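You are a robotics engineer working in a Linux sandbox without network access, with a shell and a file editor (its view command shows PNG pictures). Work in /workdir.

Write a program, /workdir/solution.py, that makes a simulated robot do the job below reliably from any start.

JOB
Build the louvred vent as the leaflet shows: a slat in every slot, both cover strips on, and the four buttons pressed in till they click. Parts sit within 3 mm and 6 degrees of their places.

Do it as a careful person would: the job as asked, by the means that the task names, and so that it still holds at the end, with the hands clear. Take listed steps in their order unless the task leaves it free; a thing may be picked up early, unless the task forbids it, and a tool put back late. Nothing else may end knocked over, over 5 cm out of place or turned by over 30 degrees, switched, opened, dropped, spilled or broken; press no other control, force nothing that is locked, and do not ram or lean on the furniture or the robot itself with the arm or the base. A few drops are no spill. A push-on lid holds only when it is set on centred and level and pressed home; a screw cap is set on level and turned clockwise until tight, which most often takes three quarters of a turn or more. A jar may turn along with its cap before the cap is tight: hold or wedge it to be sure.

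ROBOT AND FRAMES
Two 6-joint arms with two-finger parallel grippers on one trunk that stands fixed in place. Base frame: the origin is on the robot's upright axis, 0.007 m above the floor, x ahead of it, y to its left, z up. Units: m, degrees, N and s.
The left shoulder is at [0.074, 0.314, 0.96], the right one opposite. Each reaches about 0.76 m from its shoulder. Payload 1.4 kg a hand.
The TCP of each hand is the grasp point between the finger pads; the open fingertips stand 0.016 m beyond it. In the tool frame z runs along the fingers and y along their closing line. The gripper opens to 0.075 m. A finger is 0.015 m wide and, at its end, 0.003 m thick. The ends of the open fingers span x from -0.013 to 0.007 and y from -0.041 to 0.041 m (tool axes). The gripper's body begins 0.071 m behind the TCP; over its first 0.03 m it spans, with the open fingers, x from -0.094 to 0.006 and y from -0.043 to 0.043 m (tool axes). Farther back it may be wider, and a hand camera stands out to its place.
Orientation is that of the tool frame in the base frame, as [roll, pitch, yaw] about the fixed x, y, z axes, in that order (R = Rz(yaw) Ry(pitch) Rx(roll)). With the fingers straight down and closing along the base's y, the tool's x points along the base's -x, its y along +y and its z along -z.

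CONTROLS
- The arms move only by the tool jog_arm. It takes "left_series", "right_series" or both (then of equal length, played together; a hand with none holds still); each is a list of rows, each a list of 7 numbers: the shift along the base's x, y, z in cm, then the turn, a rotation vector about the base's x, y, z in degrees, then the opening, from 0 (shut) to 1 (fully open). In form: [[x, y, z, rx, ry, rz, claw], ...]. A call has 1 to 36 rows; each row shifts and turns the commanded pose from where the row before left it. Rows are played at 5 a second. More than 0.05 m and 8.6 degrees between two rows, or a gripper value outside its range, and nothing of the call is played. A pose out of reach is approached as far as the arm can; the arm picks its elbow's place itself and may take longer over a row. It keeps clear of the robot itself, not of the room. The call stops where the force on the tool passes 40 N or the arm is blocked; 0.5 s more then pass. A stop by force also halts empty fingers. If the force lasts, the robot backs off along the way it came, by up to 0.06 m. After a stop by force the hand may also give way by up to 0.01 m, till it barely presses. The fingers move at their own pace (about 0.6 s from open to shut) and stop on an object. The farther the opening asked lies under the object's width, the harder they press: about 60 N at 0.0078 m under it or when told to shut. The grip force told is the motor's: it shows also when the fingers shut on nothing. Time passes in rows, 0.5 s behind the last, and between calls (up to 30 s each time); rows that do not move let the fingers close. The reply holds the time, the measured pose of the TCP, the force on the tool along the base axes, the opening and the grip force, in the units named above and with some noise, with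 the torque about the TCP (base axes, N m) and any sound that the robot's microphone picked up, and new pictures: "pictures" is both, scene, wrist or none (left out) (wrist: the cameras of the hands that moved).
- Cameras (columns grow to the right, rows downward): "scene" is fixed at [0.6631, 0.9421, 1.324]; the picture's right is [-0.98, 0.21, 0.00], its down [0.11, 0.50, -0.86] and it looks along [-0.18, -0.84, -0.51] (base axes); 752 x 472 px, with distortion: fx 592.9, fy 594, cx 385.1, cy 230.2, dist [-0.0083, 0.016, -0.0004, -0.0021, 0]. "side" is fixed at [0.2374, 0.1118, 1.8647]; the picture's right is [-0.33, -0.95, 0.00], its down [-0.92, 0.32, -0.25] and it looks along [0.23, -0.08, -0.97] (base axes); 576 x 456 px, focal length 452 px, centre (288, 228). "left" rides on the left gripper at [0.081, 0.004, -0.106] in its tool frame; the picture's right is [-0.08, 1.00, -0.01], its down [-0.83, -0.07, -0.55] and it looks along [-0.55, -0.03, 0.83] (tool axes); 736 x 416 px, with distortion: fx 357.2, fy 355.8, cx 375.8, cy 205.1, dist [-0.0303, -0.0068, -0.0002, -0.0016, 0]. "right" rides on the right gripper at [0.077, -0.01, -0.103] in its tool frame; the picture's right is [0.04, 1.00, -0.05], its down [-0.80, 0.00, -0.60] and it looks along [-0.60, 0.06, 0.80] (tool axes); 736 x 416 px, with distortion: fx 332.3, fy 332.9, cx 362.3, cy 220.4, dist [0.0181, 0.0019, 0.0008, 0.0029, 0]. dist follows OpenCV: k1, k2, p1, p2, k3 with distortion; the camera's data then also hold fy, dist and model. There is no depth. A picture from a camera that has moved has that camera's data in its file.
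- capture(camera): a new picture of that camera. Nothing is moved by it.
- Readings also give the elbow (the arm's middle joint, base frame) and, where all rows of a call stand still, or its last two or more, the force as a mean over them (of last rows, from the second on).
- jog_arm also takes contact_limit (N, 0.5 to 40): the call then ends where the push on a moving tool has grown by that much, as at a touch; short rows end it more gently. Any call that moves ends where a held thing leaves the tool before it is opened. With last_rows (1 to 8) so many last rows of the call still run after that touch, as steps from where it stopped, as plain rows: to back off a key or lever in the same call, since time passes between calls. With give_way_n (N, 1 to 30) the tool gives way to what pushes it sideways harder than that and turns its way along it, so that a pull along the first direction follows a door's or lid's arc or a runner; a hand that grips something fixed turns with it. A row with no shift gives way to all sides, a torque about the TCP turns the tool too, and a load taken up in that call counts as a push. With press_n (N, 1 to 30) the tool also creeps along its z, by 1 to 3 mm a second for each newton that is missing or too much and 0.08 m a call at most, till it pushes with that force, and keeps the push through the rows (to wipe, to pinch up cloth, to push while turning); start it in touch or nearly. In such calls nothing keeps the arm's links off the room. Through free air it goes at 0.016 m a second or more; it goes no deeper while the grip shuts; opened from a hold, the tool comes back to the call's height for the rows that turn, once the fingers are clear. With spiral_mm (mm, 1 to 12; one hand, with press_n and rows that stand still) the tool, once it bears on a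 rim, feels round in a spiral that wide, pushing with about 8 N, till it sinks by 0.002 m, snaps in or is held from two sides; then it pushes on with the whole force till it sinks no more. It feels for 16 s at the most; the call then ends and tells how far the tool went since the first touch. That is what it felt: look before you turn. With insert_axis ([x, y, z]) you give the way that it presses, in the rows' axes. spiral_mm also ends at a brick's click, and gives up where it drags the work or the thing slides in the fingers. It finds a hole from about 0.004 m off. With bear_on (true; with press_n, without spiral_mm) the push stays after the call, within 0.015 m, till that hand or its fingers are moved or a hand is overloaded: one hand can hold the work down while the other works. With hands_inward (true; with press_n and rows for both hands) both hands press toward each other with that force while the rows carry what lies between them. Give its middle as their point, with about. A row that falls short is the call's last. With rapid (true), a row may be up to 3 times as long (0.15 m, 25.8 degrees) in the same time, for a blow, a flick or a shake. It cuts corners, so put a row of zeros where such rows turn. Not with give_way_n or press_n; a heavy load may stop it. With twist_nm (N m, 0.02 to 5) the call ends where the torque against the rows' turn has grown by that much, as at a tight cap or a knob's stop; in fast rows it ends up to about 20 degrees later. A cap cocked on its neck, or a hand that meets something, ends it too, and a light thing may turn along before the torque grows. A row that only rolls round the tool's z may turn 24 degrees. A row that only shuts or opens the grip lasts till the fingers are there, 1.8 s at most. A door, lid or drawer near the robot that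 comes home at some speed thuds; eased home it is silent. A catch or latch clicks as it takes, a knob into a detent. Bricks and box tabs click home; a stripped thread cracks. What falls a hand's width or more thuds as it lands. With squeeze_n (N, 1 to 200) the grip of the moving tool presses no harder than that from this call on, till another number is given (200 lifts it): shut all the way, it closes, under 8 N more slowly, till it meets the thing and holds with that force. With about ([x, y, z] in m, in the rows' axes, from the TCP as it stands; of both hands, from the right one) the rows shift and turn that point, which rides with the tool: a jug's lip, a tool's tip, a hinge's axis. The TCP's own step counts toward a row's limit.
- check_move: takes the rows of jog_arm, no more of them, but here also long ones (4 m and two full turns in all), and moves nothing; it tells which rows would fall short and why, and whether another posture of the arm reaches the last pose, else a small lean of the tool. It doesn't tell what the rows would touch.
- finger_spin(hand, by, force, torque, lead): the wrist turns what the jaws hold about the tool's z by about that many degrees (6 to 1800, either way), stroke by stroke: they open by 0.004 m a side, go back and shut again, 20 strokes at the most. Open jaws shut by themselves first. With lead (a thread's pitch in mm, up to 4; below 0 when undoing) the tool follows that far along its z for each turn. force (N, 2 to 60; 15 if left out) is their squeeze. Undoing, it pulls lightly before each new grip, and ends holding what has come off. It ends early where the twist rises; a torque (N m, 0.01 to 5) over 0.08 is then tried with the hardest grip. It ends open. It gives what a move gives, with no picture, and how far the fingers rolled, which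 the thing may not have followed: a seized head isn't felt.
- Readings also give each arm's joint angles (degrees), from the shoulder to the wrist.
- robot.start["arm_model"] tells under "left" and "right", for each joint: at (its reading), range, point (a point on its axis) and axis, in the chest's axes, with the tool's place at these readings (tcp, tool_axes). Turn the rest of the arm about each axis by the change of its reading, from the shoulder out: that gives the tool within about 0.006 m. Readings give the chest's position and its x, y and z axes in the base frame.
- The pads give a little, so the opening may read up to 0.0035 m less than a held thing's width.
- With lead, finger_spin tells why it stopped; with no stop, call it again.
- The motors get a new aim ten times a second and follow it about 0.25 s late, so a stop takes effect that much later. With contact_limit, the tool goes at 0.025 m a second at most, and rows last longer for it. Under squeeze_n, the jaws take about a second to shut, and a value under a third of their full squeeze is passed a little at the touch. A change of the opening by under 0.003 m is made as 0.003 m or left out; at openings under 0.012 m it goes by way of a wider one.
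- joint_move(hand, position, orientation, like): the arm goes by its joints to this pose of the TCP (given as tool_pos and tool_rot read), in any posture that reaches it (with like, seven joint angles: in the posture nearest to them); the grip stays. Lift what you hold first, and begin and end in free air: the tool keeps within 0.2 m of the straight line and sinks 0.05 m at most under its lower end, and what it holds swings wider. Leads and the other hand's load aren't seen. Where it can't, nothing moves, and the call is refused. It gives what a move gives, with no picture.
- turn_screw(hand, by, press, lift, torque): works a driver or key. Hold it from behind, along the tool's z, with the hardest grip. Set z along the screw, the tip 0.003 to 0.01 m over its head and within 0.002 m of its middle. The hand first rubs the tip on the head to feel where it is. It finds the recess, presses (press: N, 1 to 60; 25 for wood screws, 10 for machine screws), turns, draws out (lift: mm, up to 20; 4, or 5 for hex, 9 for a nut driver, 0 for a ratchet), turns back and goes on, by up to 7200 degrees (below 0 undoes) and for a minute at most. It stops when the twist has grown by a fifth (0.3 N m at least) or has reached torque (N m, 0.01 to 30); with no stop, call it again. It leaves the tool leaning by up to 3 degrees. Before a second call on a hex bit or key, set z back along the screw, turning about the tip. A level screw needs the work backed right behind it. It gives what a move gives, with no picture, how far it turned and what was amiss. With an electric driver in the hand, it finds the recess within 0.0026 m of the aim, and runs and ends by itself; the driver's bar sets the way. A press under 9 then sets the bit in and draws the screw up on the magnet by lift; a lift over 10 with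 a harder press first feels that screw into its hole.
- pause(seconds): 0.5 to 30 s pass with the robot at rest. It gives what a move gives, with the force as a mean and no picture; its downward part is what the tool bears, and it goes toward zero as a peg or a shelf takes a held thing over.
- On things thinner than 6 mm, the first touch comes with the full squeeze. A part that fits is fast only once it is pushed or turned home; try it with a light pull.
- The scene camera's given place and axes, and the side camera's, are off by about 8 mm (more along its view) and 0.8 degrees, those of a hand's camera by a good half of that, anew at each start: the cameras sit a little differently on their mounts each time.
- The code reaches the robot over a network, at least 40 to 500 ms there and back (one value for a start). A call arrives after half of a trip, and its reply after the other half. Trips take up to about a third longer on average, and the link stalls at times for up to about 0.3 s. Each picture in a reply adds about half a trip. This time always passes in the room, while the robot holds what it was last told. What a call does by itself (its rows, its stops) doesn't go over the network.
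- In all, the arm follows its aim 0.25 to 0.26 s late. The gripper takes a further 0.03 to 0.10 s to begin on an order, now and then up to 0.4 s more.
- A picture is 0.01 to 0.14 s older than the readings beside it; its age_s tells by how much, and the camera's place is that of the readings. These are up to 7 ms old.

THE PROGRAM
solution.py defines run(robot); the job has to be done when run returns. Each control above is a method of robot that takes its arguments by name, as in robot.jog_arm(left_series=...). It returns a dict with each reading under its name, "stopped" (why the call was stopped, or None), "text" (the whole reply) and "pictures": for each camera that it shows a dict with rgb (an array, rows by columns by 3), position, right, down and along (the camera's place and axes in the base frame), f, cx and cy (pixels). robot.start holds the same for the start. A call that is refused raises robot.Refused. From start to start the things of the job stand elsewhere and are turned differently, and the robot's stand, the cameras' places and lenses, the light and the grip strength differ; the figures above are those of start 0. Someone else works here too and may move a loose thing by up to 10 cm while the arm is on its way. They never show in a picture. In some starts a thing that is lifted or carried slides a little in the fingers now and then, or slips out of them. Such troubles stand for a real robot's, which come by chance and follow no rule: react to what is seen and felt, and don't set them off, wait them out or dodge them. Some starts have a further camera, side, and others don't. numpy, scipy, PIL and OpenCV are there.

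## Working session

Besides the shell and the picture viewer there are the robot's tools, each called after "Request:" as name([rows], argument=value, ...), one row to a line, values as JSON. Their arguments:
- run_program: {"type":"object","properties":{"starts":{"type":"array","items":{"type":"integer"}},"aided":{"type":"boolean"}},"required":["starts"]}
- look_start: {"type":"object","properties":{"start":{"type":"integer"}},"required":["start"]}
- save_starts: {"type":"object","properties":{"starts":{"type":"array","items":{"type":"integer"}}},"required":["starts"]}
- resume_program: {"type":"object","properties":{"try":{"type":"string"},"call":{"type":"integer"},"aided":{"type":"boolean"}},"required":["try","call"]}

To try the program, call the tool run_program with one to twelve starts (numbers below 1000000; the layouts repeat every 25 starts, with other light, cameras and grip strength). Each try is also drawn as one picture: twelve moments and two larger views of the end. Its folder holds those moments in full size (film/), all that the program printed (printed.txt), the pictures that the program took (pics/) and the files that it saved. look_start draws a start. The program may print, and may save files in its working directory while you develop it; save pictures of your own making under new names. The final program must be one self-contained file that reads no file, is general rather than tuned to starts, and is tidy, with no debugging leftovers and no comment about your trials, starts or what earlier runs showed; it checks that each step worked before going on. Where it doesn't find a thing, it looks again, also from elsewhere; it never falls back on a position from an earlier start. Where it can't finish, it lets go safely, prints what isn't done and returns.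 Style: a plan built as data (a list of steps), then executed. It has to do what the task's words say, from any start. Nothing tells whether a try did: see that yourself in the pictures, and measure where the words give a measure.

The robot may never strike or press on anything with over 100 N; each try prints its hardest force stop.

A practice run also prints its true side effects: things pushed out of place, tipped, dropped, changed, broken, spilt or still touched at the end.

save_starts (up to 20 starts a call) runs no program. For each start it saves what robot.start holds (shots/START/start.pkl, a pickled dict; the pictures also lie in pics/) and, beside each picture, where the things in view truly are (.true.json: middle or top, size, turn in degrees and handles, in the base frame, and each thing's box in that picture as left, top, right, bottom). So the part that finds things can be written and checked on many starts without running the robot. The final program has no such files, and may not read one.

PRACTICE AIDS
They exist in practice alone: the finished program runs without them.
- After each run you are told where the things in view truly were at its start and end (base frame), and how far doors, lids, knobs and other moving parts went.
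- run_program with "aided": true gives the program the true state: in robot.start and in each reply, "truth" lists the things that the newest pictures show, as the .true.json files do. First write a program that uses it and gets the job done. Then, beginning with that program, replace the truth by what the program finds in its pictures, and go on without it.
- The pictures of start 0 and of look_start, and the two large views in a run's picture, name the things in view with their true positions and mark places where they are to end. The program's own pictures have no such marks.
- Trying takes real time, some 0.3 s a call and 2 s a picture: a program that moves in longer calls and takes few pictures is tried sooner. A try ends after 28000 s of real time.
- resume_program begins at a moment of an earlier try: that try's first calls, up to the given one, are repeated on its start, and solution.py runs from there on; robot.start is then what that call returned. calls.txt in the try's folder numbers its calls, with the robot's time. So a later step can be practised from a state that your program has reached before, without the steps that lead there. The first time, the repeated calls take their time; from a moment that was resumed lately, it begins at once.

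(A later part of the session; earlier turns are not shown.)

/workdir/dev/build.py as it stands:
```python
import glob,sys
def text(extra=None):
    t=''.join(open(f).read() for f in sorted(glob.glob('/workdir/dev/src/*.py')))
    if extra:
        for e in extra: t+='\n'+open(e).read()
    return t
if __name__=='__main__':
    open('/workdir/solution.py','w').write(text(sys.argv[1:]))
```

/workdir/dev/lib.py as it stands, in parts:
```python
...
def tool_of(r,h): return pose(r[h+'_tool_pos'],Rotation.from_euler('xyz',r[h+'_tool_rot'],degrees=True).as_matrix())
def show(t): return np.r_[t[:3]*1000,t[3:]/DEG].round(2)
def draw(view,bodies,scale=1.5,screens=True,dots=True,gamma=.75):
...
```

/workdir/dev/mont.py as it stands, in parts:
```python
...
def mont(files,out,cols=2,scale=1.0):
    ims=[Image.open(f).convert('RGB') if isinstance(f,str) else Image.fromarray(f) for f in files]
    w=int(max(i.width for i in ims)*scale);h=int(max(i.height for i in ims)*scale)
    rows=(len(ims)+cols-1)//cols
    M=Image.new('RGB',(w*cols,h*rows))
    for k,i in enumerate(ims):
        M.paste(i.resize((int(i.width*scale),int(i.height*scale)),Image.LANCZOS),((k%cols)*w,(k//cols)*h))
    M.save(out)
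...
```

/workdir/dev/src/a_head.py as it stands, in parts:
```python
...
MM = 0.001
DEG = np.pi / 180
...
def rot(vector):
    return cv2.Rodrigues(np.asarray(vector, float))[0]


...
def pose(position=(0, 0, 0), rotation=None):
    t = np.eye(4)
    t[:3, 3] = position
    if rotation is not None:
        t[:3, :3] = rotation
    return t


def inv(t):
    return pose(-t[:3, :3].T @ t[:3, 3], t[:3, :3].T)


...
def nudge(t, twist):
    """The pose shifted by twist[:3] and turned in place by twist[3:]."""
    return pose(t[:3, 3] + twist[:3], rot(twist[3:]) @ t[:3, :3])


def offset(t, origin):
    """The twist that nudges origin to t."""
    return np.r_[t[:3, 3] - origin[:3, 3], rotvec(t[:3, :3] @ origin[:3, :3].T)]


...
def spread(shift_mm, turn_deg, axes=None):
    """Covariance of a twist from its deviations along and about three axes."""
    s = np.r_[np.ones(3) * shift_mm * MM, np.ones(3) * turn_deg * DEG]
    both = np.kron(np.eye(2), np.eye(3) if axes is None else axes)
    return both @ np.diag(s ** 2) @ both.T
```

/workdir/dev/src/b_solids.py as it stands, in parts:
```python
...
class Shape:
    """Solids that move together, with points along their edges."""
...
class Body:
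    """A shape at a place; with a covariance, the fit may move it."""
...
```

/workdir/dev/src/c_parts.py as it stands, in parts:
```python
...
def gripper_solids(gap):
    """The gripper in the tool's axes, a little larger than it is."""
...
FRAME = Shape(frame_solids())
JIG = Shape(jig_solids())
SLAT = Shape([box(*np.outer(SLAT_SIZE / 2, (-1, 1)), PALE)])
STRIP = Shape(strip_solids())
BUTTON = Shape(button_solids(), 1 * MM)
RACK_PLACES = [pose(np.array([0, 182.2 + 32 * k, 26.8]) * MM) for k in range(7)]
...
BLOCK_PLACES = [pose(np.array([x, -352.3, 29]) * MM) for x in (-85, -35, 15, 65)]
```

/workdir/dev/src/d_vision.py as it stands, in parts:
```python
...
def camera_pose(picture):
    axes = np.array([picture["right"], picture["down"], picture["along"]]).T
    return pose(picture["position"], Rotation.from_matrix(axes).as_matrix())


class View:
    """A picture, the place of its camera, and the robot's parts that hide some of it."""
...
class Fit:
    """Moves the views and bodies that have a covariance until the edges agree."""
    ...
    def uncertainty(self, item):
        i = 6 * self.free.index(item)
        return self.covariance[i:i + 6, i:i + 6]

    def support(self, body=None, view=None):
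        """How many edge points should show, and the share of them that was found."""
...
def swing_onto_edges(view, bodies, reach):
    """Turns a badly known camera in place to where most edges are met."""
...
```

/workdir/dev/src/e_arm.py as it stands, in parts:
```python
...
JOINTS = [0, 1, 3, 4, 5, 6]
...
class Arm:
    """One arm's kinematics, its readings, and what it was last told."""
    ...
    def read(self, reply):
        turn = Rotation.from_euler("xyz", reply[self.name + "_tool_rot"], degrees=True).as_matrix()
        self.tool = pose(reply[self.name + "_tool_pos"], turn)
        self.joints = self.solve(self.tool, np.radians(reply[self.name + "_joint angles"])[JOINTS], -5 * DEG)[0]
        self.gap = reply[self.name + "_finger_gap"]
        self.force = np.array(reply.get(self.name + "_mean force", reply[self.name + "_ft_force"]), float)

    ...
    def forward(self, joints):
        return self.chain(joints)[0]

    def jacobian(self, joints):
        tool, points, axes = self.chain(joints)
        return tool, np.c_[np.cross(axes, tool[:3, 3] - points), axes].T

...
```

View /workdir/start0/pics/000_scene.png

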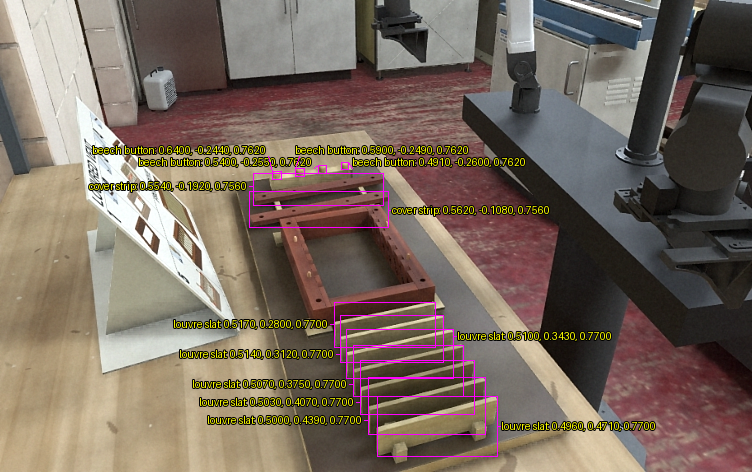

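```bash
cd /workdir && cat dev/geo.py dev/mont.py && ls runs/007_start5 runs/007_start5/* | head -60 && python3 - <<'E'
import pickle
s,log=pickle.load(open('runs/007_start5/log.pkl','rb'))
print(s.keys())
print(s['truth'])
print(log[0].keys())
print(log[-3]['text'])
E
```

```text
exec(open('/workdir/dev/lib.py').read())
G0=dict(H=39.5,ox=95,oy=138,ix=67,sx=75,iy=118,th=50,sw=8,y0=0,pitch=32,sd=21,hx=82,hy=118.5,hr=4,py=57,pr=3,ph=10,ch=1.5,
 bx0=-170,bx1=150,by=400,bo=12,bl=25,bh=6,
 ry=182,rz=27,rx=47,rw=6,rh=16,ry0=168,ry1=388,sl=74.5,st=3.5,swid=21,
 kx0=-90,kx1=70,kw=5,ky0=-310,ky1=-175,kh=8,
 ky=-352,bbw=12,bbl=90,bbh=22,hd=8,hz=29,htop=36,
 six=0,siy=0,siw=15,sil=138,sth=10,shy=118.5,shr=4.2,spy=57,spr=3.5,mat=0)
def frame_solids(g):
    H=g['H'];th=g['th']*DEG;n=np.array([np.sin(th),np.cos(th)]);d=np.array([np.cos(th),-np.sin(th)])
    S=[];rect=[(-g['oy'],0),(g['oy'],0),(g['oy'],H),(-g['oy'],H)]
    C=[np.array([g['y0']+g['pitch']*k,20]) for k in range(-3,4)];w=g['sw']/2
    polys=[clipped(rect,(n,C[0]@n-w))]
    for k,c in enumerate(C):
        tip=(c@n+w-H*n[1])/n[0]
        lim=[(-n,-(c@n+w)),(np.array([-1.,0]),-(tip+g['ch']))]+([(n,C[k+1]@n-w)] if k<6 else [])
        polys.append(clipped(rect,*lim))
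        polys.append(clipped(rect,(n,c@n+w),(-n,-(c@n-w)),(-d,-(c@d+g['sd']))))
    for s in(-1,1):
        S.append(box((s*g['sx'],s*g['ox']),(-g['oy'],g['oy']),(0,H),RED))
        S.append(box((-g['ix'],g['ix']),(s*g['iy'],s*g['oy']),(0,H),RED))
        S+=[Solid([(s*x,y,z) for x in(g['ix'],g['sx']) for y,z in p],RED) for p in polys if len(p)>2]
        for t in(-1,1):
            S.append(hole(s*g['hx'],t*g['hy'],H,g['hr']))
            S.append(lathe(s*g['hx'],t*g['py'],[(g['pr'],H),(g['pr'],H+g['ph']-4),(1.2,H+g['ph'])],BEECH,12))
    return S
def jig_solids(g):
    S=[box((g['bx0'],g['bx1']),(-g['by'],g['by']),(-20,0),BOARD),box((-300,500),(-600,600),(-40,-20),TABLE)]
    for s in(-1,1):
        for t in(-1,1): S.append(box((s*(95-g['bl']),s*(95+g['bo'])),(t*(138-g['bl']),t*(138+g['bo'])),(0,g['bh']),PALE))
        S.append(box((s*g['rx']-g['rw'],s*g['rx']+g['rw']),(g['ry0'],g['ry1']),(0,g['rh']),PALE))
    for x in(g['kx0'],g['kx1']): S.append(box((x-g['kw'],x+g['kw']),(g['ky0'],g['ky1']),(0,g['kh']),PALE))
    S.append(box((-10-g['bbl'],-10+g['bbl']),(g['ky']-g['bbw'],g['ky']+g['bbw']),(0,g['bbh']),PALE))
    for k in range(7): S.append(box((-g['sl'],g['sl']),(g['ry']+32*k-g['st'],g['ry']+32*k+g['st']),(g['rz']-g['swid'],g['rz']+g['swid']),PALE))
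    for x in(-85,-35,15,65):
        a=g['htop']-g['hz']
        S.append(lathe(x,g['ky'],[(g['hd']*np.cos(t),g['hz']+a*np.sin(t)) for t in np.radians([-60,-40,-20,0,20,40,60,80])],BEECH,20))
    return S
def strip_solids(g):
    S=[box((-g['siw'],g['siw']),(-g['sil'],g['sil']),(-g['sth']/2,g['sth']/2),RED)]
    for t in(-1,1): S+=[hole(g['six'],t*g['shy'],g['sth']/2,g['shr']),hole(g['six'],t*g['spy'],g['sth']/2,g['spr'])]
    return S
def fingers(gap):
    S=[box((-94,9),(-46,46),(-130,-66),ROBOT)]
    for s in(-1,1):
        S.append(Solid([(x,s*(gap/2+y),z) for x,y,z in[(10,-2.5,19),(10,4,19),(-15,-2.5,19),(-15,4,19),(10,-2.5,-18),(10,10,-18),(-48,-2.5,-18),(-48,10,-18)]],ROBOT))
        S.append(Solid([(x,s*(gap/2+y),z) for x,y,z in[(10,-2.5,-18),(10,10,-18),(-48,-2.5,-18),(-48,10,-18),(10,27,-52),(10,-2,-72),(10,27,-72),(-96,-2,-72),(-96,27,-72),(-80,27,-52),(-80,-2,-52)]],ROBOT))
    return Shape(S)
def load_views(path,ids,F):
    log=pickle.load(open(path,'rb'));V={}
    for i in ids:
        r=log[i-1]
        for h,p in r['pictures'].items():
            c=camera_pose(p);v=View(p,inv(F)@c,spread(10,2),[Body(fingers(r[h+'_finger_gap']*1000),inv(c)@tool_of(r,h))]);v.r=r;v.h=h;v.read=v.place.copy();V[i]=v
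    return V
from scipy.spatial import cKDTree
def robust(v,B,tries=10,sh=6,tu=1.5,seed=0):
    rng=np.random.default_rng(seed);p0=v.place.copy();best=None
    for k in range(tries):
        v.place=nudge(p0,(k>0)*rng.normal(size=6)*np.r_[[sh*MM]*3,[tu*DEG]*3])
        if k%2: swing_onto_edges(v,B,30)
        f=Fit([v],B,(14,8,4),priors=[p0]);n,s=f.support()
        if best is None or s>best[0]: best=(s,v.place.copy())
    v.place=best[1];return best[0]
def bundle(g,keys,V,makers,bodies_for,free_bodies=(),reach=4,sigma=1.0,iters=3):
    """makers: name->solids fn ; bodies_for(v,shapes)->list of Body"""
    for it in range(iters):
        shapes={k:Shape(m(g)) for k,m in makers.items()}
        pert={}
        for key in keys:
            g2=dict(g);g2[key]+=0.05
            for k,m in makers.items():
                s2=m(g2);s1=shapes[k].solids
                if len(s1)!=len(s2) or any(a.corners.shape!=b.corners.shape or np.abs(a.corners-b.corners).max()>0 for a,b in zip(s1,s2)):
                    sh=Shape(s2);pert[key,k]=(sh,cKDTree(np.c_[sh.points]))
        n=len(keys)+6*len(V)+6*len(free_bodies);N=np.zeros((n,n));b=np.zeros(n);tot=[]
        for vi,v in enumerate(V):
            B=bodies_for(v,shapes);e=Edges(v,B,reach);w,err,pts,mo=e.compare(B,sigma);tot.append(w.mean())
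            J=np.zeros((e.count,n));o=len(keys)+6*vi
            J[:,o:o+6]=-np.c_[mo,np.cross(pts-v.place[:3,3],mo)]
            for bi,body in enumerate(B):
                m=e.owner==bi
                if not m.any(): continue
                for fi,fb in enumerate(free_bodies):
                    if fb is body:
                        o=len(keys)+6*len(V)+6*fi;J[m,o:o+6]=np.c_[mo[m],np.cross(pts[m]-body.place[:3,3],mo[m])]
                name=[k for k,s in shapes.items() if s is body.shape][0]
                for ki,key in enumerate(keys):
                    if (key,name) not in pert: continue
                    sh,tree=pert[key,name];_,j=tree.query(e.local[m]);d=sh.points[j]-e.local[m];t=unit(sh.steps[j]);d-=t*np.sum(d*t,1)[:,None]
                    d[np.linalg.norm(d,axis=1)>.3*MM]=0
                    J[m,ki]=np.sum((d@body.place[:3,:3].T)*mo[m],1)/0.05
            N+=J.T@(J*w[:,None]);b+=J.T@(w*err)
        N[range(len(keys)),range(len(keys))]+=0.3
        for i in range(len(V)):
            o=len(keys)+6*i;N[o:o+6,o:o+6]+=np.linalg.inv(spread(3,1))
        for i,fb in enumerate(free_bodies):
            o=len(keys)+6*len(V)+6*i;N[o:o+6,o:o+6]+=np.linalg.inv(fb.covariance)
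        C=np.linalg.inv(N);x=C@b
        for ki,key in enumerate(keys): g[key]+=np.clip(x[ki]*1.3,-3,3)
        for i,v in enumerate(list(V)+list(free_bodies)): v.place=nudge(v.place,x[len(keys)+6*i:len(keys)+6*i+6])
    print(np.round(tot,2));print(', '.join('%s=%.2f(%.2f)'%(k,g[k],C[i,i]**.5) for i,k in enumerate(keys)))
import sys,numpy as np
from PIL import Image
def mont(files,out,cols=2,scale=1.0):
    ims=[Image.open(f).convert('RGB') if isinstance(f,str) else Image.fromarray(f) for f in files]
    w=int(max(i.width for i in ims)*scale);h=int(max(i.height for i in ims)*scale)
    rows=(len(ims)+cols-1)//cols
    M=Image.new('RGB',(w*cols,h*rows))
    for k,i in enumerate(ims):
        M.paste(i.resize((int(i.width*scale),int(i.height*scale)),Image.LANCZOS),((k%cols)*w,(k//cols)*h))
    M.save(out)
if __name__=='__main__':
    mont(sys.argv[4:],sys.argv[1],int(sys.argv[2]),float(sys.argv[3]))
runs/007_start5/calls.txt
runs/007_start5/film.png
runs/007_start5/log.pkl
runs/007_start5/printed.txt
runs/007_start5/solution.py

runs/007_start5:
calls.txt
film
film.png
log.pkl
pics
printed.txt
solution.py

runs/007_start5/film:
00_0s.png
01_6s.png
02_19s.png
03_24s.png
04_37s.png
05_43s.png
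06_56s.png
07_62s.png
08_75s.png
09_80s.png
10_93s.png
11_93s.png

runs/007_start5/pics:
000_left.json
000_left.png
000_right.json
000_right.png
000_scene.json
000_scene.png
000_side.json
000_side.png
001_left.json
001_left.png
002_left.json
002_left.png
004_left.json
004_left.png
005_left.json
005_left.png
006_left.json
006_left.png
008_left.json
008_left.png
009_left.json
009_left.png
011_left.json
011_left.png
012_left.json
012_left.png
015_right.json
015_right.png
017_right.json
017_right.png
dict_keys(['stopped', 'text', 'time_s', 'left_tool_pos', 'left_tool_rot', 'left_ft_force', 'left_torque', 'left_finger_gap', 'left_gripper_force', 'left_joint angles', 'left_elbow', 'right_tool_pos', 'right_tool_rot', 'right_ft_force', 'right_torque', 'right_finger_gap', 'right_gripper_force', 'right_joint angles', 'right_elbow', 'chest position', 'chest axes', 'truth', 'pictures', 'arm_model'])
[{'name': 'louvre slat', 'centre': [0.565, 0.356, 0.78], 'size': [0.007, 0.149, 0.042], 'yaw': 90.0, 'tilt': 0, 'foot_top_z': [0.759, 0.801]}, {'name': 'louvre slat', 'centre': [0.565, 0.324, 0.78], 'size': [0.007, 0.149, 0.042], 'yaw': 90.0, 'tilt': 0, 'foot_top_z': [0.759, 0.801]}, {'name': 'louvre slat', 'centre': [0.565, 0.292, 0.78], 'size': [0.007, 0.149, 0.042], 'yaw': 90.0, 'tilt': 0, 'foot_top_z': [0.759, 0.801]}, {'name': 'louvre slat', 'centre': [0.565, 0.26, 0.78], 'size': [0.007, 0.149, 0.042], 'yaw': 90.0, 'tilt': 0, 'foot_top_z': [0.759, 0.801]}, {'name': 'louvre slat', 'centre': [0.565, 0.228, 0.78], 'size': [0.007, 0.149, 0.042], 'yaw': 90.0, 'tilt': 0, 'foot_top_z': [0.759, 0.801]}, {'name': 'louvre slat', 'centre': [0.565, 0.196, 0.78], 'size': [0.007, 0.149, 0.042], 'yaw': 90.0, 'tilt': 0, 'foot_top_z': [0.759, 0.801]}, {'name': 'louvre slat', 'centre': [0.565, 0.164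, 0.78], 'size': [0.007, 0.149, 0.042], 'yaw': 90.0, 'tilt': 0, 'foot_top_z': [0.759, 0.801]}, {'name': 'cover strip', 'centre': [0.542, -0.225, 0.766], 'size': [0.276, 0.03, 0.01], 'yaw': -167.0, 'tilt': 0, 'foot_top_z': [0.761, 0.771]}, {'name': 'cover strip', 'centre': [0.566, -0.294, 0.766], 'size': [0.276, 0.03, 0.01], 'yaw': -173.0, 'tilt': 0, 'foot_top_z': [0.761, 0.771]}, {'name': 'beech button', 'centre': [0.48, -0.37, 0.772], 'size': [0.016, 0.016, 0.033], 'yaw': -174.0, 'tilt': 0, 'foot_top_z': [0.756, 0.789]}, {'name': 'beech button', 'centre': [0.53, -0.37, 0.772], 'size': [0.016, 0.016, 0.033], 'yaw': -72.0, 'tilt': 0, 'foot_top_z': [0.756, 0.789]}, {'name': 'beech button', 'centre': [0.58, -0.37, 0.772], 'size': [0.016, 0.016, 0.033], 'yaw': 54.0, 'tilt': 0, 'foot_top_z': [0.756, 0.789]}, {'name': 'beech button', 'centre': [0.63, -0.37, 0.772], 'size': [0.016, 0.016, 0.033], 'yaw': 19.0, 'tilt': 0, 'foot_top_z': [0.756, 0.789]}]
dict_keys(['stopped', 'text', 'time_s', 'left_tool_pos', 'left_tool_rot', 'left_ft_force', 'left_torque', 'left_finger_gap', 'left_gripper_force', 'left_joint angles', 'left_elbow', 'right_tool_pos', 'right_tool_rot', 'right_ft_force', 'right_torque', 'right_finger_gap', 'right_gripper_force', 'right_joint angles', 'right_elbow', "left joints allow a turn about the tool's z of", 'chest position', 'chest axes', 'truth', 'pictures', 'aim', 'h', 'F'])
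time_s: 89.0
left_tool_pos: [0.3031, 0.4183, 0.9787]
left_tool_rot: [-179.7, 5.4, -179.7]
left_ft_force: [0.9, 0.1, -0.5]
left_mean force: [0.79, -0.09, -0.09]
left_torque: [-0.04, -0.06, 0.01]
left_finger_gap: 0.0751
left_gripper_force: 0.1
left_joint angles: [-23.8, 3.9, 0.0, 100.1, 71.1, 87.6, -23.4]
left_elbow: [0.0949, 0.3149, 1.2231]
right_tool_pos: [0.575, -0.0412, 0.7672]
right_tool_rot: [145.2, 29.4, -174.1]
right_ft_force: [-4.2, -1.6, 6.3]
right_mean force: [-3.39, -1.92, 6.62]
right_torque: [-0.03, 0.16, -0.03]
right_finger_gap: 0.0
right_gripper_force: 43.2
right_joint angles: [18.0, 62.4, 0.0, 68.3, 13.6, 61.7, 12.0]
right_elbow: [0.3008, -0.2211, 1.0823]
right joints allow a turn about the tool's z of: [110.0, -130.0]
chest position: [-0.0001, 0.0003, 0.9599]
chest axes: [[1.0, 0.0, 0.0001], [0.0, 1.0, 0.0], [-0.0001, 0.0, 1.0]]
```

```bash
cd /workdir && cat > /tmp/a1.py <<'E'
exec(open('/workdir/dev/lib.py').read())
s,log=pickle.load(open('runs/007_start5/log.pkl','rb'))
A=Arm('right',s)
for r in log:
    if r['h']!='right': continue
    A.read(r)
    T,J=A.jacobian(A.joints)
    w=np.r_[A.force,r['right_torque']]
    print('P' if 'press' in r else ' ',show(offset(A.forward(r['aim']),A.tool)),((r['aim']-A.joints)/DEG).round(2),A.force.round(1),(J.T@w).round(2), (A.tool[:3,3]*1000).round(1))
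E
python3 /tmp/a1.py
```

```text
  [ 0.7   2.4  -0.4  -0.05 -0.31  0.29] [ 0.41  0.09 -0.06 -0.3   0.17  0.1 ] [-1.2 -1.  -0.8] [-0.15  0.22  0.52  0.32  0.07 -0.04] [ 369.3 -172.4  970.4]
  [ 1.09 -2.   -0.7  -0.19 -0.2  -0.17] [-0.17  0.08  0.05 -0.32  0.19 -0.07] [ 0.4  0.7 -0.5] [ 0.34  0.2   0.02 -0.08 -0.12  0.02] [ 553.9 -256.2  853.9]
  [ 0.29 -0.5   3.3   0.2  -0.4  -0.07] [-0.16 -0.5   0.07  0.07 -0.27 -0.05] [-0.4 -0.2 -0.7] [-0.12  0.3   0.25  0.05  0.06 -0.  ] [ 484.7 -367.7  839.9]
  [ 2.79  0.7  -3.4   0.16 -0.2   0.21] [ 0.04  0.77 -0.53 -0.41 -0.26 -0.04] [-1.6  0.  -0.2] [-0.11  0.32  0.55  0.4   0.05 -0.01] [ 622.2 -368.9  846.6]
  [-0.51  2.4   2.8   0.27 -0.08 -0.02] [ 0.21 -0.41  0.25 -0.17 -0.16  0.39] [3.6 1.  0.4] [-0.01 -0.54 -1.06 -0.73  0.02  0.06] [ 555.5 -160.6  860.4]
  [-0.5   0.5  -3.2  -0.18  0.07 -0.15] [ 0.13  0.2   0.28 -0.39  0.29  0.12] [-1.7 -0.1  1.2] [ 0.5  -0.46  0.04  0.21 -0.28  0.08] [555.5  31.3 866.4]
  [ 0.7   1.8   2.8   0.2  -0.45  0.29] [ 0.15 -0.17 -0.29  0.02  0.01 -0.15] [-0.1 -0.6 -0.6] [-0.23  0.28  0.23  0.08  0.1  -0.01] [484.3 -40.  880.4]
  [ 1.39 -1.4   2.3   0.08 -0.5  -0.43] [-0.19 -0.43  0.23 -0.3   0.16  0.2 ] [ 1.6  0.6 -0.7] [-0.02  0.15 -0.31 -0.39 -0.01  0.01] [ 483.6 -136.8  860.9]
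  [ 0.89 -0.8  -2.    0.22  0.08  0.08] [-0.19  0.32 -0.15 -0.14 -0.35 -0.07] [-2.  -0.1  0.8] [ 0.24 -0.28  0.18  0.34 -0.05  0.04] [ 644.1 -137.4  865.2]
  [-1.57  0.46 -1.57 -0.64  0.26 -0.04] [ 0.26  2.72 -5.23  3.05  0.52  0.15] [-0.2 -0.4  0.1] [-0.18  0.02  0.07  0.11  0.05  0.01] [559.1 -52.5 852.6]
  [-1.41  0.4  -2.5  -0.56  0.1  -0.01] [ 0.25  0.36 -0.2   0.2   0.51  0.1 ] [1.6 1.5 0. ] [ 0.39 -0.4  -0.54 -0.53 -0.13  0.04] [566.4 -48.6 779.7]
P [-0.51  0.3  -3.3  -0.56 -0.   -0.11] [ 0.21  0.68 -0.65  0.24  0.58  0.15] [ 0.1 -0.2  0.4] [-0.1  -0.18 -0.08  0.02 -0.   -0.02] [565.5 -48.5 775.5]
P [-1.61 -0.4  -5.2  -0.66  0.2  -0.14] [ 0.2   0.52  0.08 -0.1   0.57  0.17] [0.9 0.5 0.3] [ 0.03 -0.37 -0.36 -0.27 -0.04  0.04] [566.6 -47.8 772.4]
P [-1.61 -0.2  -8.7  -0.66  0.2  -0.04] [ 0.21  0.75  0.41 -0.67  0.55  0.09] [1.9 0.9 3. ] [-0.04 -2.   -1.39 -0.61  0.03  0.05] [566.6 -48.  770.9]
P [ -1.61  -0.3  -13.5   -0.66   0.2   -0.14] [ 0.21  1.02  0.95 -1.47  0.58  0.18] [1.8 0.7 5.2] [-0.08 -3.16 -1.95 -0.61  0.03  0.01] [566.6 -47.9 770.7]
P [ -1.61  -0.2  -18.2   -0.66   0.2   -0.04] [ 0.21  1.36  1.35 -2.22  0.55  0.09] [1.  0.2 7.6] [-0.12 -4.27 -2.39 -0.45  0.02  0.02] [566.6 -48.  770.4]
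P [ -1.51  -0.1  -22.9   -0.75   0.5   -0.08] [ 0.2   2.64 -0.22 -1.62  0.5   0.13] [0.7 0.8 8.7] [ 0.2  -4.9  -2.76 -0.55 -0.04  0.07] [566.5 -48.1 770.1]
P [ -1.51  -0.3  -27.6   -0.66   0.5   -0.04] [ 0.16  2.86  0.43 -2.53  0.4   0.08] [-4.  -1.9  7.6] [ 0.02 -3.18 -0.94  0.88  0.06 -0.1 ] [566.5 -47.9 769.8]
P [ -2.41  -1.1  -32.6   -0.84   0.8   -0.11] [ 0.13  3.49  0.25 -2.62  0.44  0.12] [-3.  -1.3  9.1] [ 0.07 -4.22 -1.68  0.53  0.01 -0.04] [567.4 -47.1 769.8]
P [ -5.41  -2.3  -37.2   -1.12   1.4   -0.12] [ 0.16  3.64  0.87 -2.73  0.43  0.15] [-3.4 -2.   9.2] [-0.17 -4.17 -1.54  0.7   0.11 -0.1 ] [570.4 -45.9 769.4]
P [ -7.01  -3.1  -42.1   -1.3    1.8   -0.2 ] [ 0.16  4.16  0.85 -2.78  0.44  0.23] [-4.7 -2.   9.5] [ 0.19 -4.12 -1.34  0.93 -0.02 -0.12] [572.  -45.1 769.3]
  [-0.37  0.2   5.8  -0.05 -0.46 -0.17] [ 0.12 -0.87  0.44  0.07  0.33  0.2 ] [6.8 3.6 0. ] [ 0.16 -0.96 -1.79 -1.92 -0.02  0.11] [552.2 -55.2 843.5]
  [ 1.69 -0.1   4.9   0.17 -0.77  0.17] [-0.06 -0.52  0.03 -0.19 -0.05 -0.26] [-1.3  0.7 -0.5] [ 0.67  0.37  0.42  0.24 -0.17  0.04] [563.3 -48.1 848.3]
  [-1.7  -1.7  -1.2   0.02 -0.29  0.12] [-0.11 -0.53  1.42 -1.05 -0.07 -0.26] [0.9 1.  0.6] [ 0.25 -0.48 -0.49 -0.23 -0.11  0.1 ] [566.7 -46.5 778.4]
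P [-2.7  -2.2  -4.   -0.1   0.    0.18] [-0.12 -0.23  1.4  -0.98 -0.08 -0.34] [-0.5  0.2  0.6] [ 0.23 -0.21 -0.01  0.09 -0.11  0.05] [567.7 -46.  776.2]
P [-2.   -1.2  -3.5  -0.1   0.    0.18] [-0.04 -0.05  0.91 -0.71 -0.04 -0.27] [-0.4  0.1  0.6] [ 0.13 -0.23 -0.06  0.03 -0.09  0.03] [567.  -47.  770.7]
P [-3.3  -1.4  -7.   -0.23  0.29  0.13] [-0.01  0.26  1.07 -0.89  0.03 -0.21] [ 0.  -0.2  1.4] [-0.12 -0.7  -0.38 -0.07 -0.07  0.06] [568.3 -46.8 769.2]
P [ -3.9   -2.1  -11.7   -0.71   0.63  -0.  ] [ 0.05  0.87  0.71 -0.65  0.43 -0.25] [0.  0.  2.2] [-0.   -1.17 -0.65 -0.14 -0.16  0.08] [568.9 -46.1 768.9]
P [ -5.4   -2.8  -16.4   -1.02   1.    -0.14] [ 0.09  1.28  0.84 -0.77  0.68 -0.19] [-0.9 -0.3  3. ] [ 0.1  -1.4  -0.59 -0.02 -0.23  0.07] [570.4 -45.4 768.6]
P [ -6.4   -4.1  -21.4   -1.32   1.27  -0.19] [ 0.05  1.79  0.87 -0.91  0.84 -0.31] [-3.4 -1.7  4.6] [ 0.02 -1.78 -0.23  0.4  -0.41  0.11] [571.4 -44.1 768.6]
P [ -7.9   -5.2  -25.8   -1.99   1.69  -0.42] [ 0.14  2.18  0.78 -0.58  1.44 -0.33] [-2.  -1.5  4.8] [-0.26 -2.16 -0.76  0.06 -0.31  0.06] [572.9 -43.  768. ]
P [ -9.4   -6.3  -30.5   -2.39   2.15  -0.52] [ 0.15  2.67  0.65 -0.36  1.7  -0.39] [-3.8 -1.7  6. ] [ 0.07 -2.48 -0.55  0.32 -0.52  0.16] [574.4 -41.9 767.7]
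P [-10.    -7.   -35.    -2.8    1.91  -0.35] [ 0.21  3.03  0.9  -0.89  2.03 -0.78] [-3.4 -1.9  6.6] [-0.14 -2.74 -0.73  0.32 -0.55  0.24] [575.  -41.2 767.2]
P [-10.3   -7.8  -39.7   -3.21   1.67  -0.29] [ 0.26  3.44  1.09 -1.44  2.4  -1.1 ] [-5.  -3.4  8.9] [-0.56 -3.74 -0.95  0.39 -0.58  0.22] [575.3 -40.4 766.9]
  [ 2.29 -0.2   5.3  -0.86 -1.2  -0.07] [ 0.24 -0.65 -0.18  0.15  1.17 -0.42] [-0.7  0.5 -0.9] [ 0.45  0.52  0.41  0.16 -0.12  0.01] [562.7 -48.  847.9]
```

```bash
cd /workdir && cat > /tmp/a1.py <<'E'
exec(open('/workdir/dev/lib.py').read())
s,log=pickle.load(open('runs/007_start5/log.pkl','rb'))
A=Arm('right',s)
print(s['arm_model']['right'])
for r in log:
    if r['h']!='right': continue
    A.read(r)
    q=np.radians(r['right_joint angles'])[JOINTS]
    T,J=A.jacobian(q)
    w=np.r_[A.force,r['right_torque']]
    print('P' if 'press' in r else ' ',show(offset(T,A.tool)),(q/DEG).round(1),((r['aim']-q)/DEG).round(2),(J.T@w).round(2))
E
python3 /tmp/a1.py; cat dev/kin.py
```

```text
{'at': [-32.97, 4.9, 0.0, 98.64, 76.11, 91.15, -32.86], 'range': [[-148.0, 173.0], [-88.0, 118.0], [0.0, 0.0], [2.0, 175.0], [-88.0, 88.0], [2.0, 178.0], [-118.0, 118.0]], 'point': [[0.06, -0.3, -0.0409], [0.0768, -0.3109, 0.0], [0.0768, -0.3109, 0.0], [0.0957, -0.3231, 0.263], [0.3073, -0.4604, 0.264], [0.3408, -0.4822, 0.1902], [0.3075, -0.4614, 0.1547]], 'axis': [[0.0, 0.0, 1.0], [0.5442, 0.839, 0.0], [0.0, 0.0, 0.0], [0.5442, 0.839, 0.0], [0.5442, 0.839, 0.0], [-0.8389, 0.5442, -0.006], [-0.0059, -0.0202, -0.9998]], 'slides': [False, False, False, False, False, False, False], 'tcp': [0.2627, -0.4639, 0.024], 'tool_axes': [[-1.0, 0.002, 0.0059], [0.0019, 0.9998, -0.0202], [-0.0059, -0.0202, -0.9998]]}
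  [-0.06  0.35 -0.06  0.07 -0.05 -0.03] [21.3 18.9 84.  72.4 90.8 11.6] [ 0.38  0.15 -0.14 -0.21  0.21  0.04] [-0.15  0.22  0.52  0.32  0.07 -0.04]
  [ 0.22  0.89  0.18  0.02 -0.05  0.01] [ 5.2 45.6 69.5 45.1 91.5  4.8] [-0.27  0.07  0.11 -0.31  0.18 -0.15] [ 0.34  0.2   0.02 -0.08 -0.12  0.02]
  [-0.2   0.76 -0.41 -0.05  0.03  0.02] [-8.6 40.8 80.5 49.2 88.8 -8.6] [-0.27 -0.49 -0.06  0.16 -0.34 -0.13] [-0.12  0.3   0.25  0.05  0.06 -0.  ]
  [ 0.49  0.44  0.52 -0.01 -0.11 -0.05] [-7.7 49.7 68.1 27.5 85.9 -6.2] [-0.03  0.79 -0.49 -0.36 -0.32 -0.14] [-0.11  0.32  0.55  0.4   0.05 -0.01]
  [ 0.36  0.28  0.4  -0.03 -0.1  -0.06] [ 3.4 50.9 67.7 39.7 53.1 16.2] [ 0.17 -0.35  0.23 -0.06 -0.23  0.29] [-0.01 -0.53 -1.06 -0.73  0.02  0.06]
  [ 0.31  0.39 -0.14 -0.02 -0.08  0.03] [25.5 51.  70.3 16.2 69.7 42.5] [ 0.1   0.11  0.4  -0.37  0.25  0.16] [ 0.5  -0.46  0.04  0.21 -0.28  0.08]
  [ 0.12 -0.06 -0.22 -0.11  0.   -0.08] [ 28.4  48.1  58.9  60.9  68.3 -58.8] [ 0.13 -0.24 -0.19 -0.03 -0.1  -0.23] [-0.23  0.28  0.23  0.08  0.1  -0.01]
  [0.21 0.36 0.24 0.04 0.02 0.  ] [21.  40.3 76.4 48.8 90.   0.6] [-0.2  -0.5   0.4  -0.41  0.2   0.18] [-0.02  0.15 -0.31 -0.39 -0.01  0.01]
  [-0.27  0.57 -0.19 -0.05  0.11  0.06] [15.1 57.3 51.2 33.7 87.2 -4. ] [-0.25  0.2   0.08 -0.37 -0.37 -0.06] [ 0.24 -0.28  0.18  0.34 -0.05  0.04]
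  [ 0.02 -0.35 -0.74 -0.1   0.11 -0.01] [26.9 72.7 18.5 70.4 98.5 25.6] [ 0.28  2.06 -4.05  2.4   0.49  0.17] [-0.18  0.02  0.07  0.11  0.05  0.01]
  [ 0.1   0.6  -0.08 -0.   -0.1   0.12] [27.  74.9 30.6 56.1 98.5 25.6] [ 0.18  0.37 -0.25  0.34  0.49  0.17] [ 0.39 -0.4  -0.54 -0.53 -0.13  0.04]
P [ 0.22  0.18 -0.42 -0.06 -0.02 -0.07] [27.  75.  31.4 55.4 98.5 25.7] [ 0.18  0.42 -0.22  0.05  0.49  0.07] [-0.1  -0.18 -0.08  0.02 -0.   -0.02]
P [-0.02 -0.08 -0.28 -0.06  0.01 -0.11] [27.  75.2 31.7 54.7 98.5 25.7] [ 0.18  0.43  0.2  -0.18  0.49  0.07] [ 0.03 -0.37 -0.36 -0.27 -0.04  0.04]
P [-0.06  0.1   0.34 -0.06  0.01 -0.01] [27.  75.2 31.9 54.5 98.5 25.7] [ 0.18  0.68  0.64 -0.86  0.49  0.07] [-0.05 -2.   -1.38 -0.61  0.03  0.05]
P [-0.09 -0.01  0.11 -0.06  0.01 -0.11] [27.  75.2 32.  54.4 98.5 25.7] [ 0.18  0.97  1.08 -1.6   0.49  0.07] [-0.08 -3.16 -1.95 -0.61  0.03  0.01]
P [-0.11  0.08 -0.03 -0.06  0.01 -0.01] [27.  75.2 32.1 54.3 98.5 25.7] [ 0.18  1.3   1.45 -2.3   0.49  0.07] [-0.12 -4.27 -2.39 -0.45  0.03  0.02]
P [-0.26  0.05 -0.44 -0.06  0.13 -0.04] [27.  74.5 33.7 53.2 98.5 25.7] [ 0.18  2.37  0.25 -1.97  0.49  0.07] [ 0.2  -4.9  -2.75 -0.54 -0.04  0.07]
P [-0.29  0.94  0.37  0.08  0.04  0.09] [27.1 74.5 33.6 53.2 98.5 25.7] [ 0.08  2.77  0.68 -2.7   0.49  0.07] [ 0.03 -3.18 -0.94  0.88  0.06 -0.09]
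P [-0.13  0.69 -0.3   0.03  0.07  0.02] [27.1 74.5 33.8 52.7 98.5 25.7] [ 0.08  3.21  0.74 -2.9   0.49  0.07] [ 0.08 -4.22 -1.68  0.53  0.   -0.04]
P [-0.4   0.88  0.18  0.07  0.05  0.02] [27.1 74.6 33.7 52.  98.5 25.7] [ 0.08  3.58  1.04 -2.86  0.49  0.07] [-0.17 -4.17 -1.54  0.7   0.11 -0.1 ]
P [-0.03  1.02  0.23  0.07  0.    0.04] [27.1 74.7 33.6 51.5 98.5 25.6] [ 0.08  3.97  1.28 -3.    0.49  0.17] [ 0.19 -4.12 -1.35  0.93 -0.02 -0.12]
  [-0.2   0.24 -0.03 -0.07  0.07 -0.04] [27.1 65.9 33.9 62.2 98.7 25.6] [ 0.08 -1.1   0.89 -0.26  0.28  0.13] [ 0.16 -0.96 -1.79 -1.92 -0.02  0.11]
  [ 0.02  0.48  0.35  0.   -0.05  0.08] [18.3 53.5 63.9 30.6 63.8 11.4] [-0.11 -0.53  0.13 -0.24 -0.05 -0.22] [ 0.67  0.37  0.42  0.24 -0.17  0.04]
  [-0.14  0.03 -0.12  0.04  0.02 -0.04] [18.3 60.3 67.9 19.3 63.8 11.5] [-0.11 -0.5   1.31 -0.95 -0.05 -0.33] [ 0.25 -0.48 -0.49 -0.23 -0.11  0.1 ]
P [ 0.01 -0.09  0.11  0.01  0.02  0.01] [18.3 60.6 67.9 18.7 63.8 11.5] [-0.11 -0.24  1.43 -1.04 -0.05 -0.33] [ 0.23 -0.21 -0.01  0.09 -0.11  0.05]
P [-0.01  0.6   0.38 -0.02 -0.04  0.09] [18.3 61.  68.4 17.8 63.8 11.4] [-0.11 -0.05  1.03 -0.81 -0.05 -0.23] [ 0.13 -0.23 -0.06  0.03 -0.09  0.03]
P [ 0.1   0.1   0.03  0.03 -0.01 -0.  ] [18.2 61.3 68.4 17.2 63.7 11.4] [-0.01  0.24  1.09 -0.87  0.05 -0.23] [-0.12 -0.7  -0.38 -0.07 -0.07  0.06]
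P [ 0.05  0.64  0.36  0.02 -0.03  0.08] [18.2 61.3 68.7 16.4 63.3 11.4] [-0.01  0.85  0.83 -0.72  0.45 -0.23] [-0.   -1.17 -0.65 -0.14 -0.16  0.08]
P [ 0.09 -0.05 -0.1  -0.01  0.01 -0.05] [18.1 61.5 68.7 15.8 63.1 11.4] [ 0.09  1.27  0.85 -0.76  0.65 -0.23] [ 0.1  -1.4  -0.59 -0.02 -0.23  0.07]
P [-0.31  0.48 -0.01  0.01  0.    0.05] [18.2 61.6 68.7 15.3 62.9 11.5] [-0.01  1.8   0.84 -0.88  0.85 -0.33] [ 0.02 -1.78 -0.23  0.4  -0.41  0.11]
P [-0.56  0.33 -0.31 -0.03  0.11  0.05] [18.1 61.9 68.7 14.5 62.3 11.5] [ 0.09  2.15  0.8  -0.69  1.45 -0.33] [-0.26 -2.16 -0.75  0.06 -0.31  0.06]
P [-0.16  0.64 -0.15  0.02 -0.02  0.13] [18.1 62.1 68.7 13.6 62.  11.5] [ 0.09  2.61  0.73 -0.38  1.75 -0.32] [ 0.07 -2.48 -0.55  0.32 -0.52  0.16]
P [0.2  0.34 0.24 0.04 0.02 0.  ] [18.  62.4 68.3 13.6 61.7 12. ] [ 0.19  2.98  1.04 -0.96  2.05 -0.82] [-0.14 -2.74 -0.73  0.32 -0.55  0.24]
P [-0.06  0.73  0.45  0.03 -0.1   0.15] [18.  62.6 68.1 13.5 61.3 12.2] [ 0.19  3.46  1.13 -1.43  2.45 -1.02] [-0.55 -3.74 -0.96  0.39 -0.58  0.22]
  [-0.16  0.39 -0.29 -0.03  0.05  0.03] [18.  53.7 64.1 30.3 62.6 11.6] [ 0.19 -0.73 -0.08  0.06  1.15 -0.42] [ 0.45  0.52  0.41  0.16 -0.12  0.01]
import numpy as np,pickle
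from scipy.spatial.transform import Rotation as Rot
DOWN=np.diag([-1.,1,-1])
def rv(v): return Rot.from_rotvec(v).as_matrix()
def E(r,p,y): return Rot.from_euler('xyz',[r,p,y],degrees=True).as_matrix()
class Kin:
    def __init__(s,start,h):
        m=start['arm_model'][h]; s.idx=[0,1,3,4,5,6]
        C=np.array(start['chest axes']).T; c=np.array(start['chest position'])
        s.at=np.radians(m['at'])[s.idx]; s.rng=np.radians(m['range'])[s.idx]
        s.pt=np.array(m['point'])[s.idx]@C.T+c; s.ax=np.array(m['axis'])[s.idx]@C.T
        s.ax/=np.linalg.norm(s.ax,axis=1)[:,None]
        s.tcp=C@np.array(m['tcp'])+c; s.R=Rot.from_matrix(C@np.array(m['tool_axes']).T).as_matrix()
    def fk(s,q,full=False):
        R=np.eye(3);t=np.zeros(3);P=[];A=[]
        for i in range(6):
            P.append(R@s.pt[i]+t);A.append(R@s.ax[i])
            Ri=rv(s.ax[i]*(q[i]-s.at[i]))
            t=t+R@(s.pt[i]-Ri@s.pt[i]);R=R@Ri
        p=R@s.tcp+t
        if full: return p,R@s.R,np.array(P),np.array(A)
        return p,R@s.R
    def jac(s,q):
        p,R,P,A=s.fk(q,True)
        return p,R,np.vstack([np.cross(A,p-P).T,A.T])
    def ik(s,p,R,q0=None,lim=True):
        q=s.at.copy() if q0 is None else np.array(q0)
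        W=np.array([1,1,1,.2,.2,.2])
        for it in range(100):
            pp,RR,J=s.jac(q)
            e=np.r_[p-pp,Rot.from_matrix(R@RR.T).as_rotvec()]*W
            if np.linalg.norm(e)<2e-5: break
            J=J*W[:,None]
            d=np.linalg.solve(J.T@J+1e-5*np.eye(6),J.T@e)
            d*=min(1,0.3/np.abs(d).max())
            q=q+d
            if lim: q=np.clip(q,s.rng[:,0],s.rng[:,1])
        return q,np.linalg.norm(e)
if __name__=='__main__':
    st=pickle.load(open('shots/5/start.pkl','rb'))
    log=pickle.load(open('runs/004_start5/log.pkl','rb'))
    for h in('left','right'):
        K=Kin(st,h)
        for r in log[::3]:
            q=np.radians(r[h+'_joint angles'])[K.idx]
            p,R=K.fk(q)
            print(h,np.round((p-r[h+'_tool_pos'])*1000,1),np.round(Rot.from_matrix(R@E(*r[h+'_tool_rot']).T).as_rotvec(degrees=True),2))
        p,R,P,A=K.fk(np.radians([0,0,90,90,90,0]),True)
        print(np.round(P,4),np.round(A,3),p,np.round(R,3))
    K=Kin(st,'left')
    print('max radius by pitch and z')
    for pitch in (0,10,15,20,25,30,35,40,50,60,75,90):
        row=[]
        for z in (0.76,0.80,0.83,0.86,0.9,0.95,1.0):
            q=np.radians([0,40,60,70,90,0]);best=0
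            for r in np.arange(0.3,0.85,0.005):
                q1,e=K.ik(np.array([0.06+r,0.3,z]),E(0,-pitch,0)@DOWN,q)
                if e<1e-4: best=r;q=q1
                elif best: break
            row.append(best)
        print(pitch,np.round(row,3))
```

```bash
cd /workdir && cat > /tmp/a2.py <<'E'
exec(open('/workdir/dev/lib.py').read())
def robust(v,B,tries=10,sh=6,tu=1.5,seed=0):
    rng=np.random.default_rng(seed);p0=v.place.copy();best=None
    for k in range(tries):
        v.place=nudge(p0,(k>0)*rng.normal(size=6)*np.r_[[sh*MM]*3,[tu*DEG]*3])
        if k%2: swing_onto_edges(v,B,30)
        f=Fit([v],B,(14,8,4),priors=[p0]);n,s=f.support()
        if best is None or s>best[0]: best=(s,v.place.copy(),n,f.uncertainty(v))
    v.place=best[1];return best
out={}
for st in map(int,sys.argv[1:]):
    s,log=pickle.load(open(f'runs/007_start{st}/log.pkl','rb'))
    F=log[0]['F'];ims=[];res=[]
    strips=[Body(STRIP,inv(F)@pose(t['centre'],rot(Z*(t['yaw']+90)*DEG))) for t in s['truth'] if 'strip' in t['name']]
    B=[Body(FRAME),Body(JIG)]+[Body(SLAT,p) for p in RACK_PLACES]+[Body(BUTTON,p) for p in BLOCK_PLACES]+strips
    for r in log:
        h=r['h']
        if h not in r['pictures']: continue
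        p=r['pictures'][h];c=camera_pose(p)
        v=View(p,inv(F)@c,spread(10,2),[Body(Shape(gripper_solids(r[h+'_finger_gap'])),inv(c)@tool_of(r,h))])
        sc,pl,n,C=robust(v,B)
        print(st,h,n,round(sc,2),show(offset(F@v.place,c)),show(np.sqrt(np.diag(C))),flush=True)
        res.append(dict(h=h,read=c,seen=v.place,C=C,support=sc,tool=tool_of(r,h),q=np.radians(r[h+'_joint angles'])[JOINTS],aim=r['aim']))
        ims.append(draw(v,B,1))
    pickle.dump((F,res),open(f'/tmp/cal{st}.pkl','wb'))
    mont(ims,f'/tmp/cal{st}.png',4,.6)
E
export OMP_NUM_THREADS=1 OPENBLAS_NUM_THREADS=1; (python3 /tmp/a2.py 5 0 10 > /tmp/o1.txt &  python3 /tmp/a2.py 2 7 19 > /tmp/o2.txt; wait); cut -c1-75 /tmp/o1.txt | head -60
```

```text
5 left 1575 0.54 [ 9.25  1.09 -2.5  -0.68  1.02 -0.14] [0.62 0.5  0.6  0.05
5 left 1257 0.52 [ 9.7   1.87 -1.91 -1.25  0.66 -0.76] [0.24 0.2  0.25 0.06
5 left 1528 0.5 [ 9.82  4.41 -1.41 -1.03  0.92 -0.62] [0.22 0.19 0.2  0.05 
5 left 1566 0.4 [10.83  4.84 -2.95 -0.76  1.02 -0.98] [0.17 0.17 0.24 0.04 
5 left 1036 0.63 [ 1.66 -5.42 -3.39 -0.76  1.28 -0.18] [0.56 0.26 0.35 0.07
5 left 898 0.63 [ 5.26 -3.96 -1.85 -0.29  1.22 -0.53] [0.48 0.29 0.38 0.06 
5 left 1847 0.53 [10.72  2.3  -2.77 -0.5   1.4  -0.56] [0.19 0.17 0.24 0.03
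5 left 842 0.63 [ 8.88  0.41 -0.11 -0.    1.28 -0.8 ] [0.41 0.2  0.41 0.05 
5 left 1664 0.58 [10.09  0.91 -1.65 -0.31  0.69 -0.43] [0.3  0.27 0.43 0.04
5 right 1717 0.6 [-2.79  1.98  3.33  0.45 -0.05 -0.45] [0.54 0.46 0.57 0.04
5 right 1191 0.58 [-3.37  3.54  2.43  0.44 -0.08 -0.19] [0.24 0.22 0.2  0.0
5 right 1196 0.57 [-2.16  2.89  3.45  0.43 -0.02 -0.21] [0.28 0.25 0.25 0.0
5 right 679 0.59 [-4.99  0.75  2.27  0.58  0.1  -0.32] [0.43 0.32 0.36 0.07
5 right 1051 0.61 [-2.72 -2.    1.47  0.41 -0.09 -0.19] [0.48 0.16 0.32 0.0
5 right 943 0.51 [-2.51 -1.36  2.48  0.23  0.2  -0.02] [0.16 0.27 0.34 0.04
5 right 1033 0.62 [-3.24 -3.11  2.37 -0.46  0.31 -0.34] [0.3  0.27 0.32 0.0
5 right 1849 0.65 [-3.22  1.43  1.44  0.53  0.11  0.07] [0.19 0.16 0.23 0.0
5 right 888 0.56 [-4.32  1.09  1.09  0.39  0.32  0.23] [0.42 0.25 0.42 0.05
0 left 1971 0.57 [ 3.28 14.69  6.78  1.3   0.35 -7.54] [0.44 0.41 0.41 0.04
0 left 1430 0.6 [-3.68 11.32  5.16  1.99  1.09 -7.16] [0.21 0.16 0.21 0.05 
0 left 1713 0.58 [-4.27 13.34  5.65  2.29  1.17 -7.06] [0.18 0.15 0.15 0.04
0 left 1712 0.36 [-5.81  9.48  3.05  4.06  0.82 -5.67] [0.15 0.24 0.21 0.05
0 left 1288 0.65 [18.65  0.9   5.26  0.71 -2.21 -6.84] [0.44 0.17 0.26 0.04
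0 left 894 0.67 [15.31  8.21  4.63  2.47 -2.89 -6.19] [0.34 0.28 0.31 0.05 
0 left 1965 0.56 [ 3.52 15.35  6.78  2.31  0.37 -7.33] [0.17 0.14 0.19 0.02
0 left 823 0.48 [-1.83  8.39  7.13  6.03  0.44 -4.77] [0.43 0.3  0.51 0.08 
0 left 1724 0.64 [-2.93 11.95 -6.87  2.77 -3.52 -5.63] [0.26 0.23 0.37 0.04
0 right 1392 0.59 [ 0.8  -2.79  6.97 -1.9   3.17  0.89] [0.58 0.49 0.67 0.0
0 right 1187 0.56 [-2.91 -0.99  2.15 -2.    3.47  0.93] [0.26 0.21 0.17 0.0
0 right 1100 0.58 [-0.62  1.7   5.2  -0.83  3.89  1.11] [0.26 0.22 0.26 0.0
0 right 722 0.59 [-4.33  0.89 -2.87 -1.26  3.76  0.46] [0.34 0.23 0.29 0.07
0 right 1072 0.59 [-0.1  -2.03  0.7  -1.93  2.87  0.22] [0.36 0.12 0.3  0.0
0 right 848 0.35 [-1.62  0.11 -4.69 -4.54  2.13 -1.01] [0.26 0.42 0.5  0.07
0 right 1655 0.61 [ 0.43 -6.11  3.05 -2.84  2.88  1.13] [0.18 0.15 0.2  0.0
0 right 1036 0.21 [-21.93   0.03 -10.41  -0.07   1.77   3.11] [0.78 0.36 0.
10 left 1357 0.55 [ 5.7  -0.48  4.76  1.61  1.5   2.11] [0.63 0.45 0.68 0.0
10 left 1261 0.52 [ 3.93 -2.66  4.12  0.32  2.18  1.99] [0.23 0.21 0.24 0.0
10 left 1556 0.53 [ 4.55 -0.29  4.24  0.75  1.95  1.97] [0.2  0.18 0.18 0.0
10 left 1593 0.52 [5.43 2.57 2.81 1.09 1.77 2.1 ] [0.17 0.16 0.18 0.04 0.06
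10 left 1259 0.54 [-3.16  4.63  1.83  2.36  2.17  2.17] [0.51 0.18 0.31 0.0
10 left 1042 0.61 [1.58 4.76 3.11 2.23 2.14 2.11] [0.33 0.2  0.31 0.05 0.08
10 left 1876 0.55 [6.3  1.7  3.62 2.   1.46 2.11] [0.16 0.14 0.17 0.02 0.05
10 left 1113 0.64 [-3.71  2.02 -2.72  1.25  2.77  1.97] [0.26 0.14 0.24 0.0
10 left 1793 0.59 [7.29 1.54 1.28 1.95 2.87 1.76] [0.32 0.24 0.35 0.03 0.08
10 right 1685 0.54 [-0.38 -0.69 -3.27 -0.95  0.54 -0.25] [0.49 0.52 0.49 0.
10 right 1296 0.54 [ 0.38  3.   -3.25 -0.63  1.21 -0.24] [0.25 0.2  0.18 0.
10 right 1139 0.53 [ 1.67  2.92 -2.19 -0.3   1.55 -0.05] [0.26 0.25 0.25 0.
10 right 700 0.54 [ 0.78  1.7  -4.74 -0.16  1.34 -0.7 ] [0.39 0.26 0.31 0.0
10 right 1137 0.55 [-0.31  4.81 -5.21 -0.92  0.83 -0.27] [0.56 0.15 0.37 0.
10 right 789 0.55 [ 2.01  2.86 -5.07 -0.78  1.19 -0.48] [0.17 0.29 0.38 0.0
10 right 1053 0.55 [ 0.69 -0.38 -2.7  -1.76  0.83 -0.15] [0.29 0.27 0.29 0.
10 right 1734 0.58 [ 0.44  1.28 -2.86 -0.87  1.09  0.03] [0.19 0.16 0.2  0.
10 right 932 0.49 [ 0.79  2.67 -3.9  -0.73  1.32 -0.27] [0.35 0.21 0.34 0.0
```

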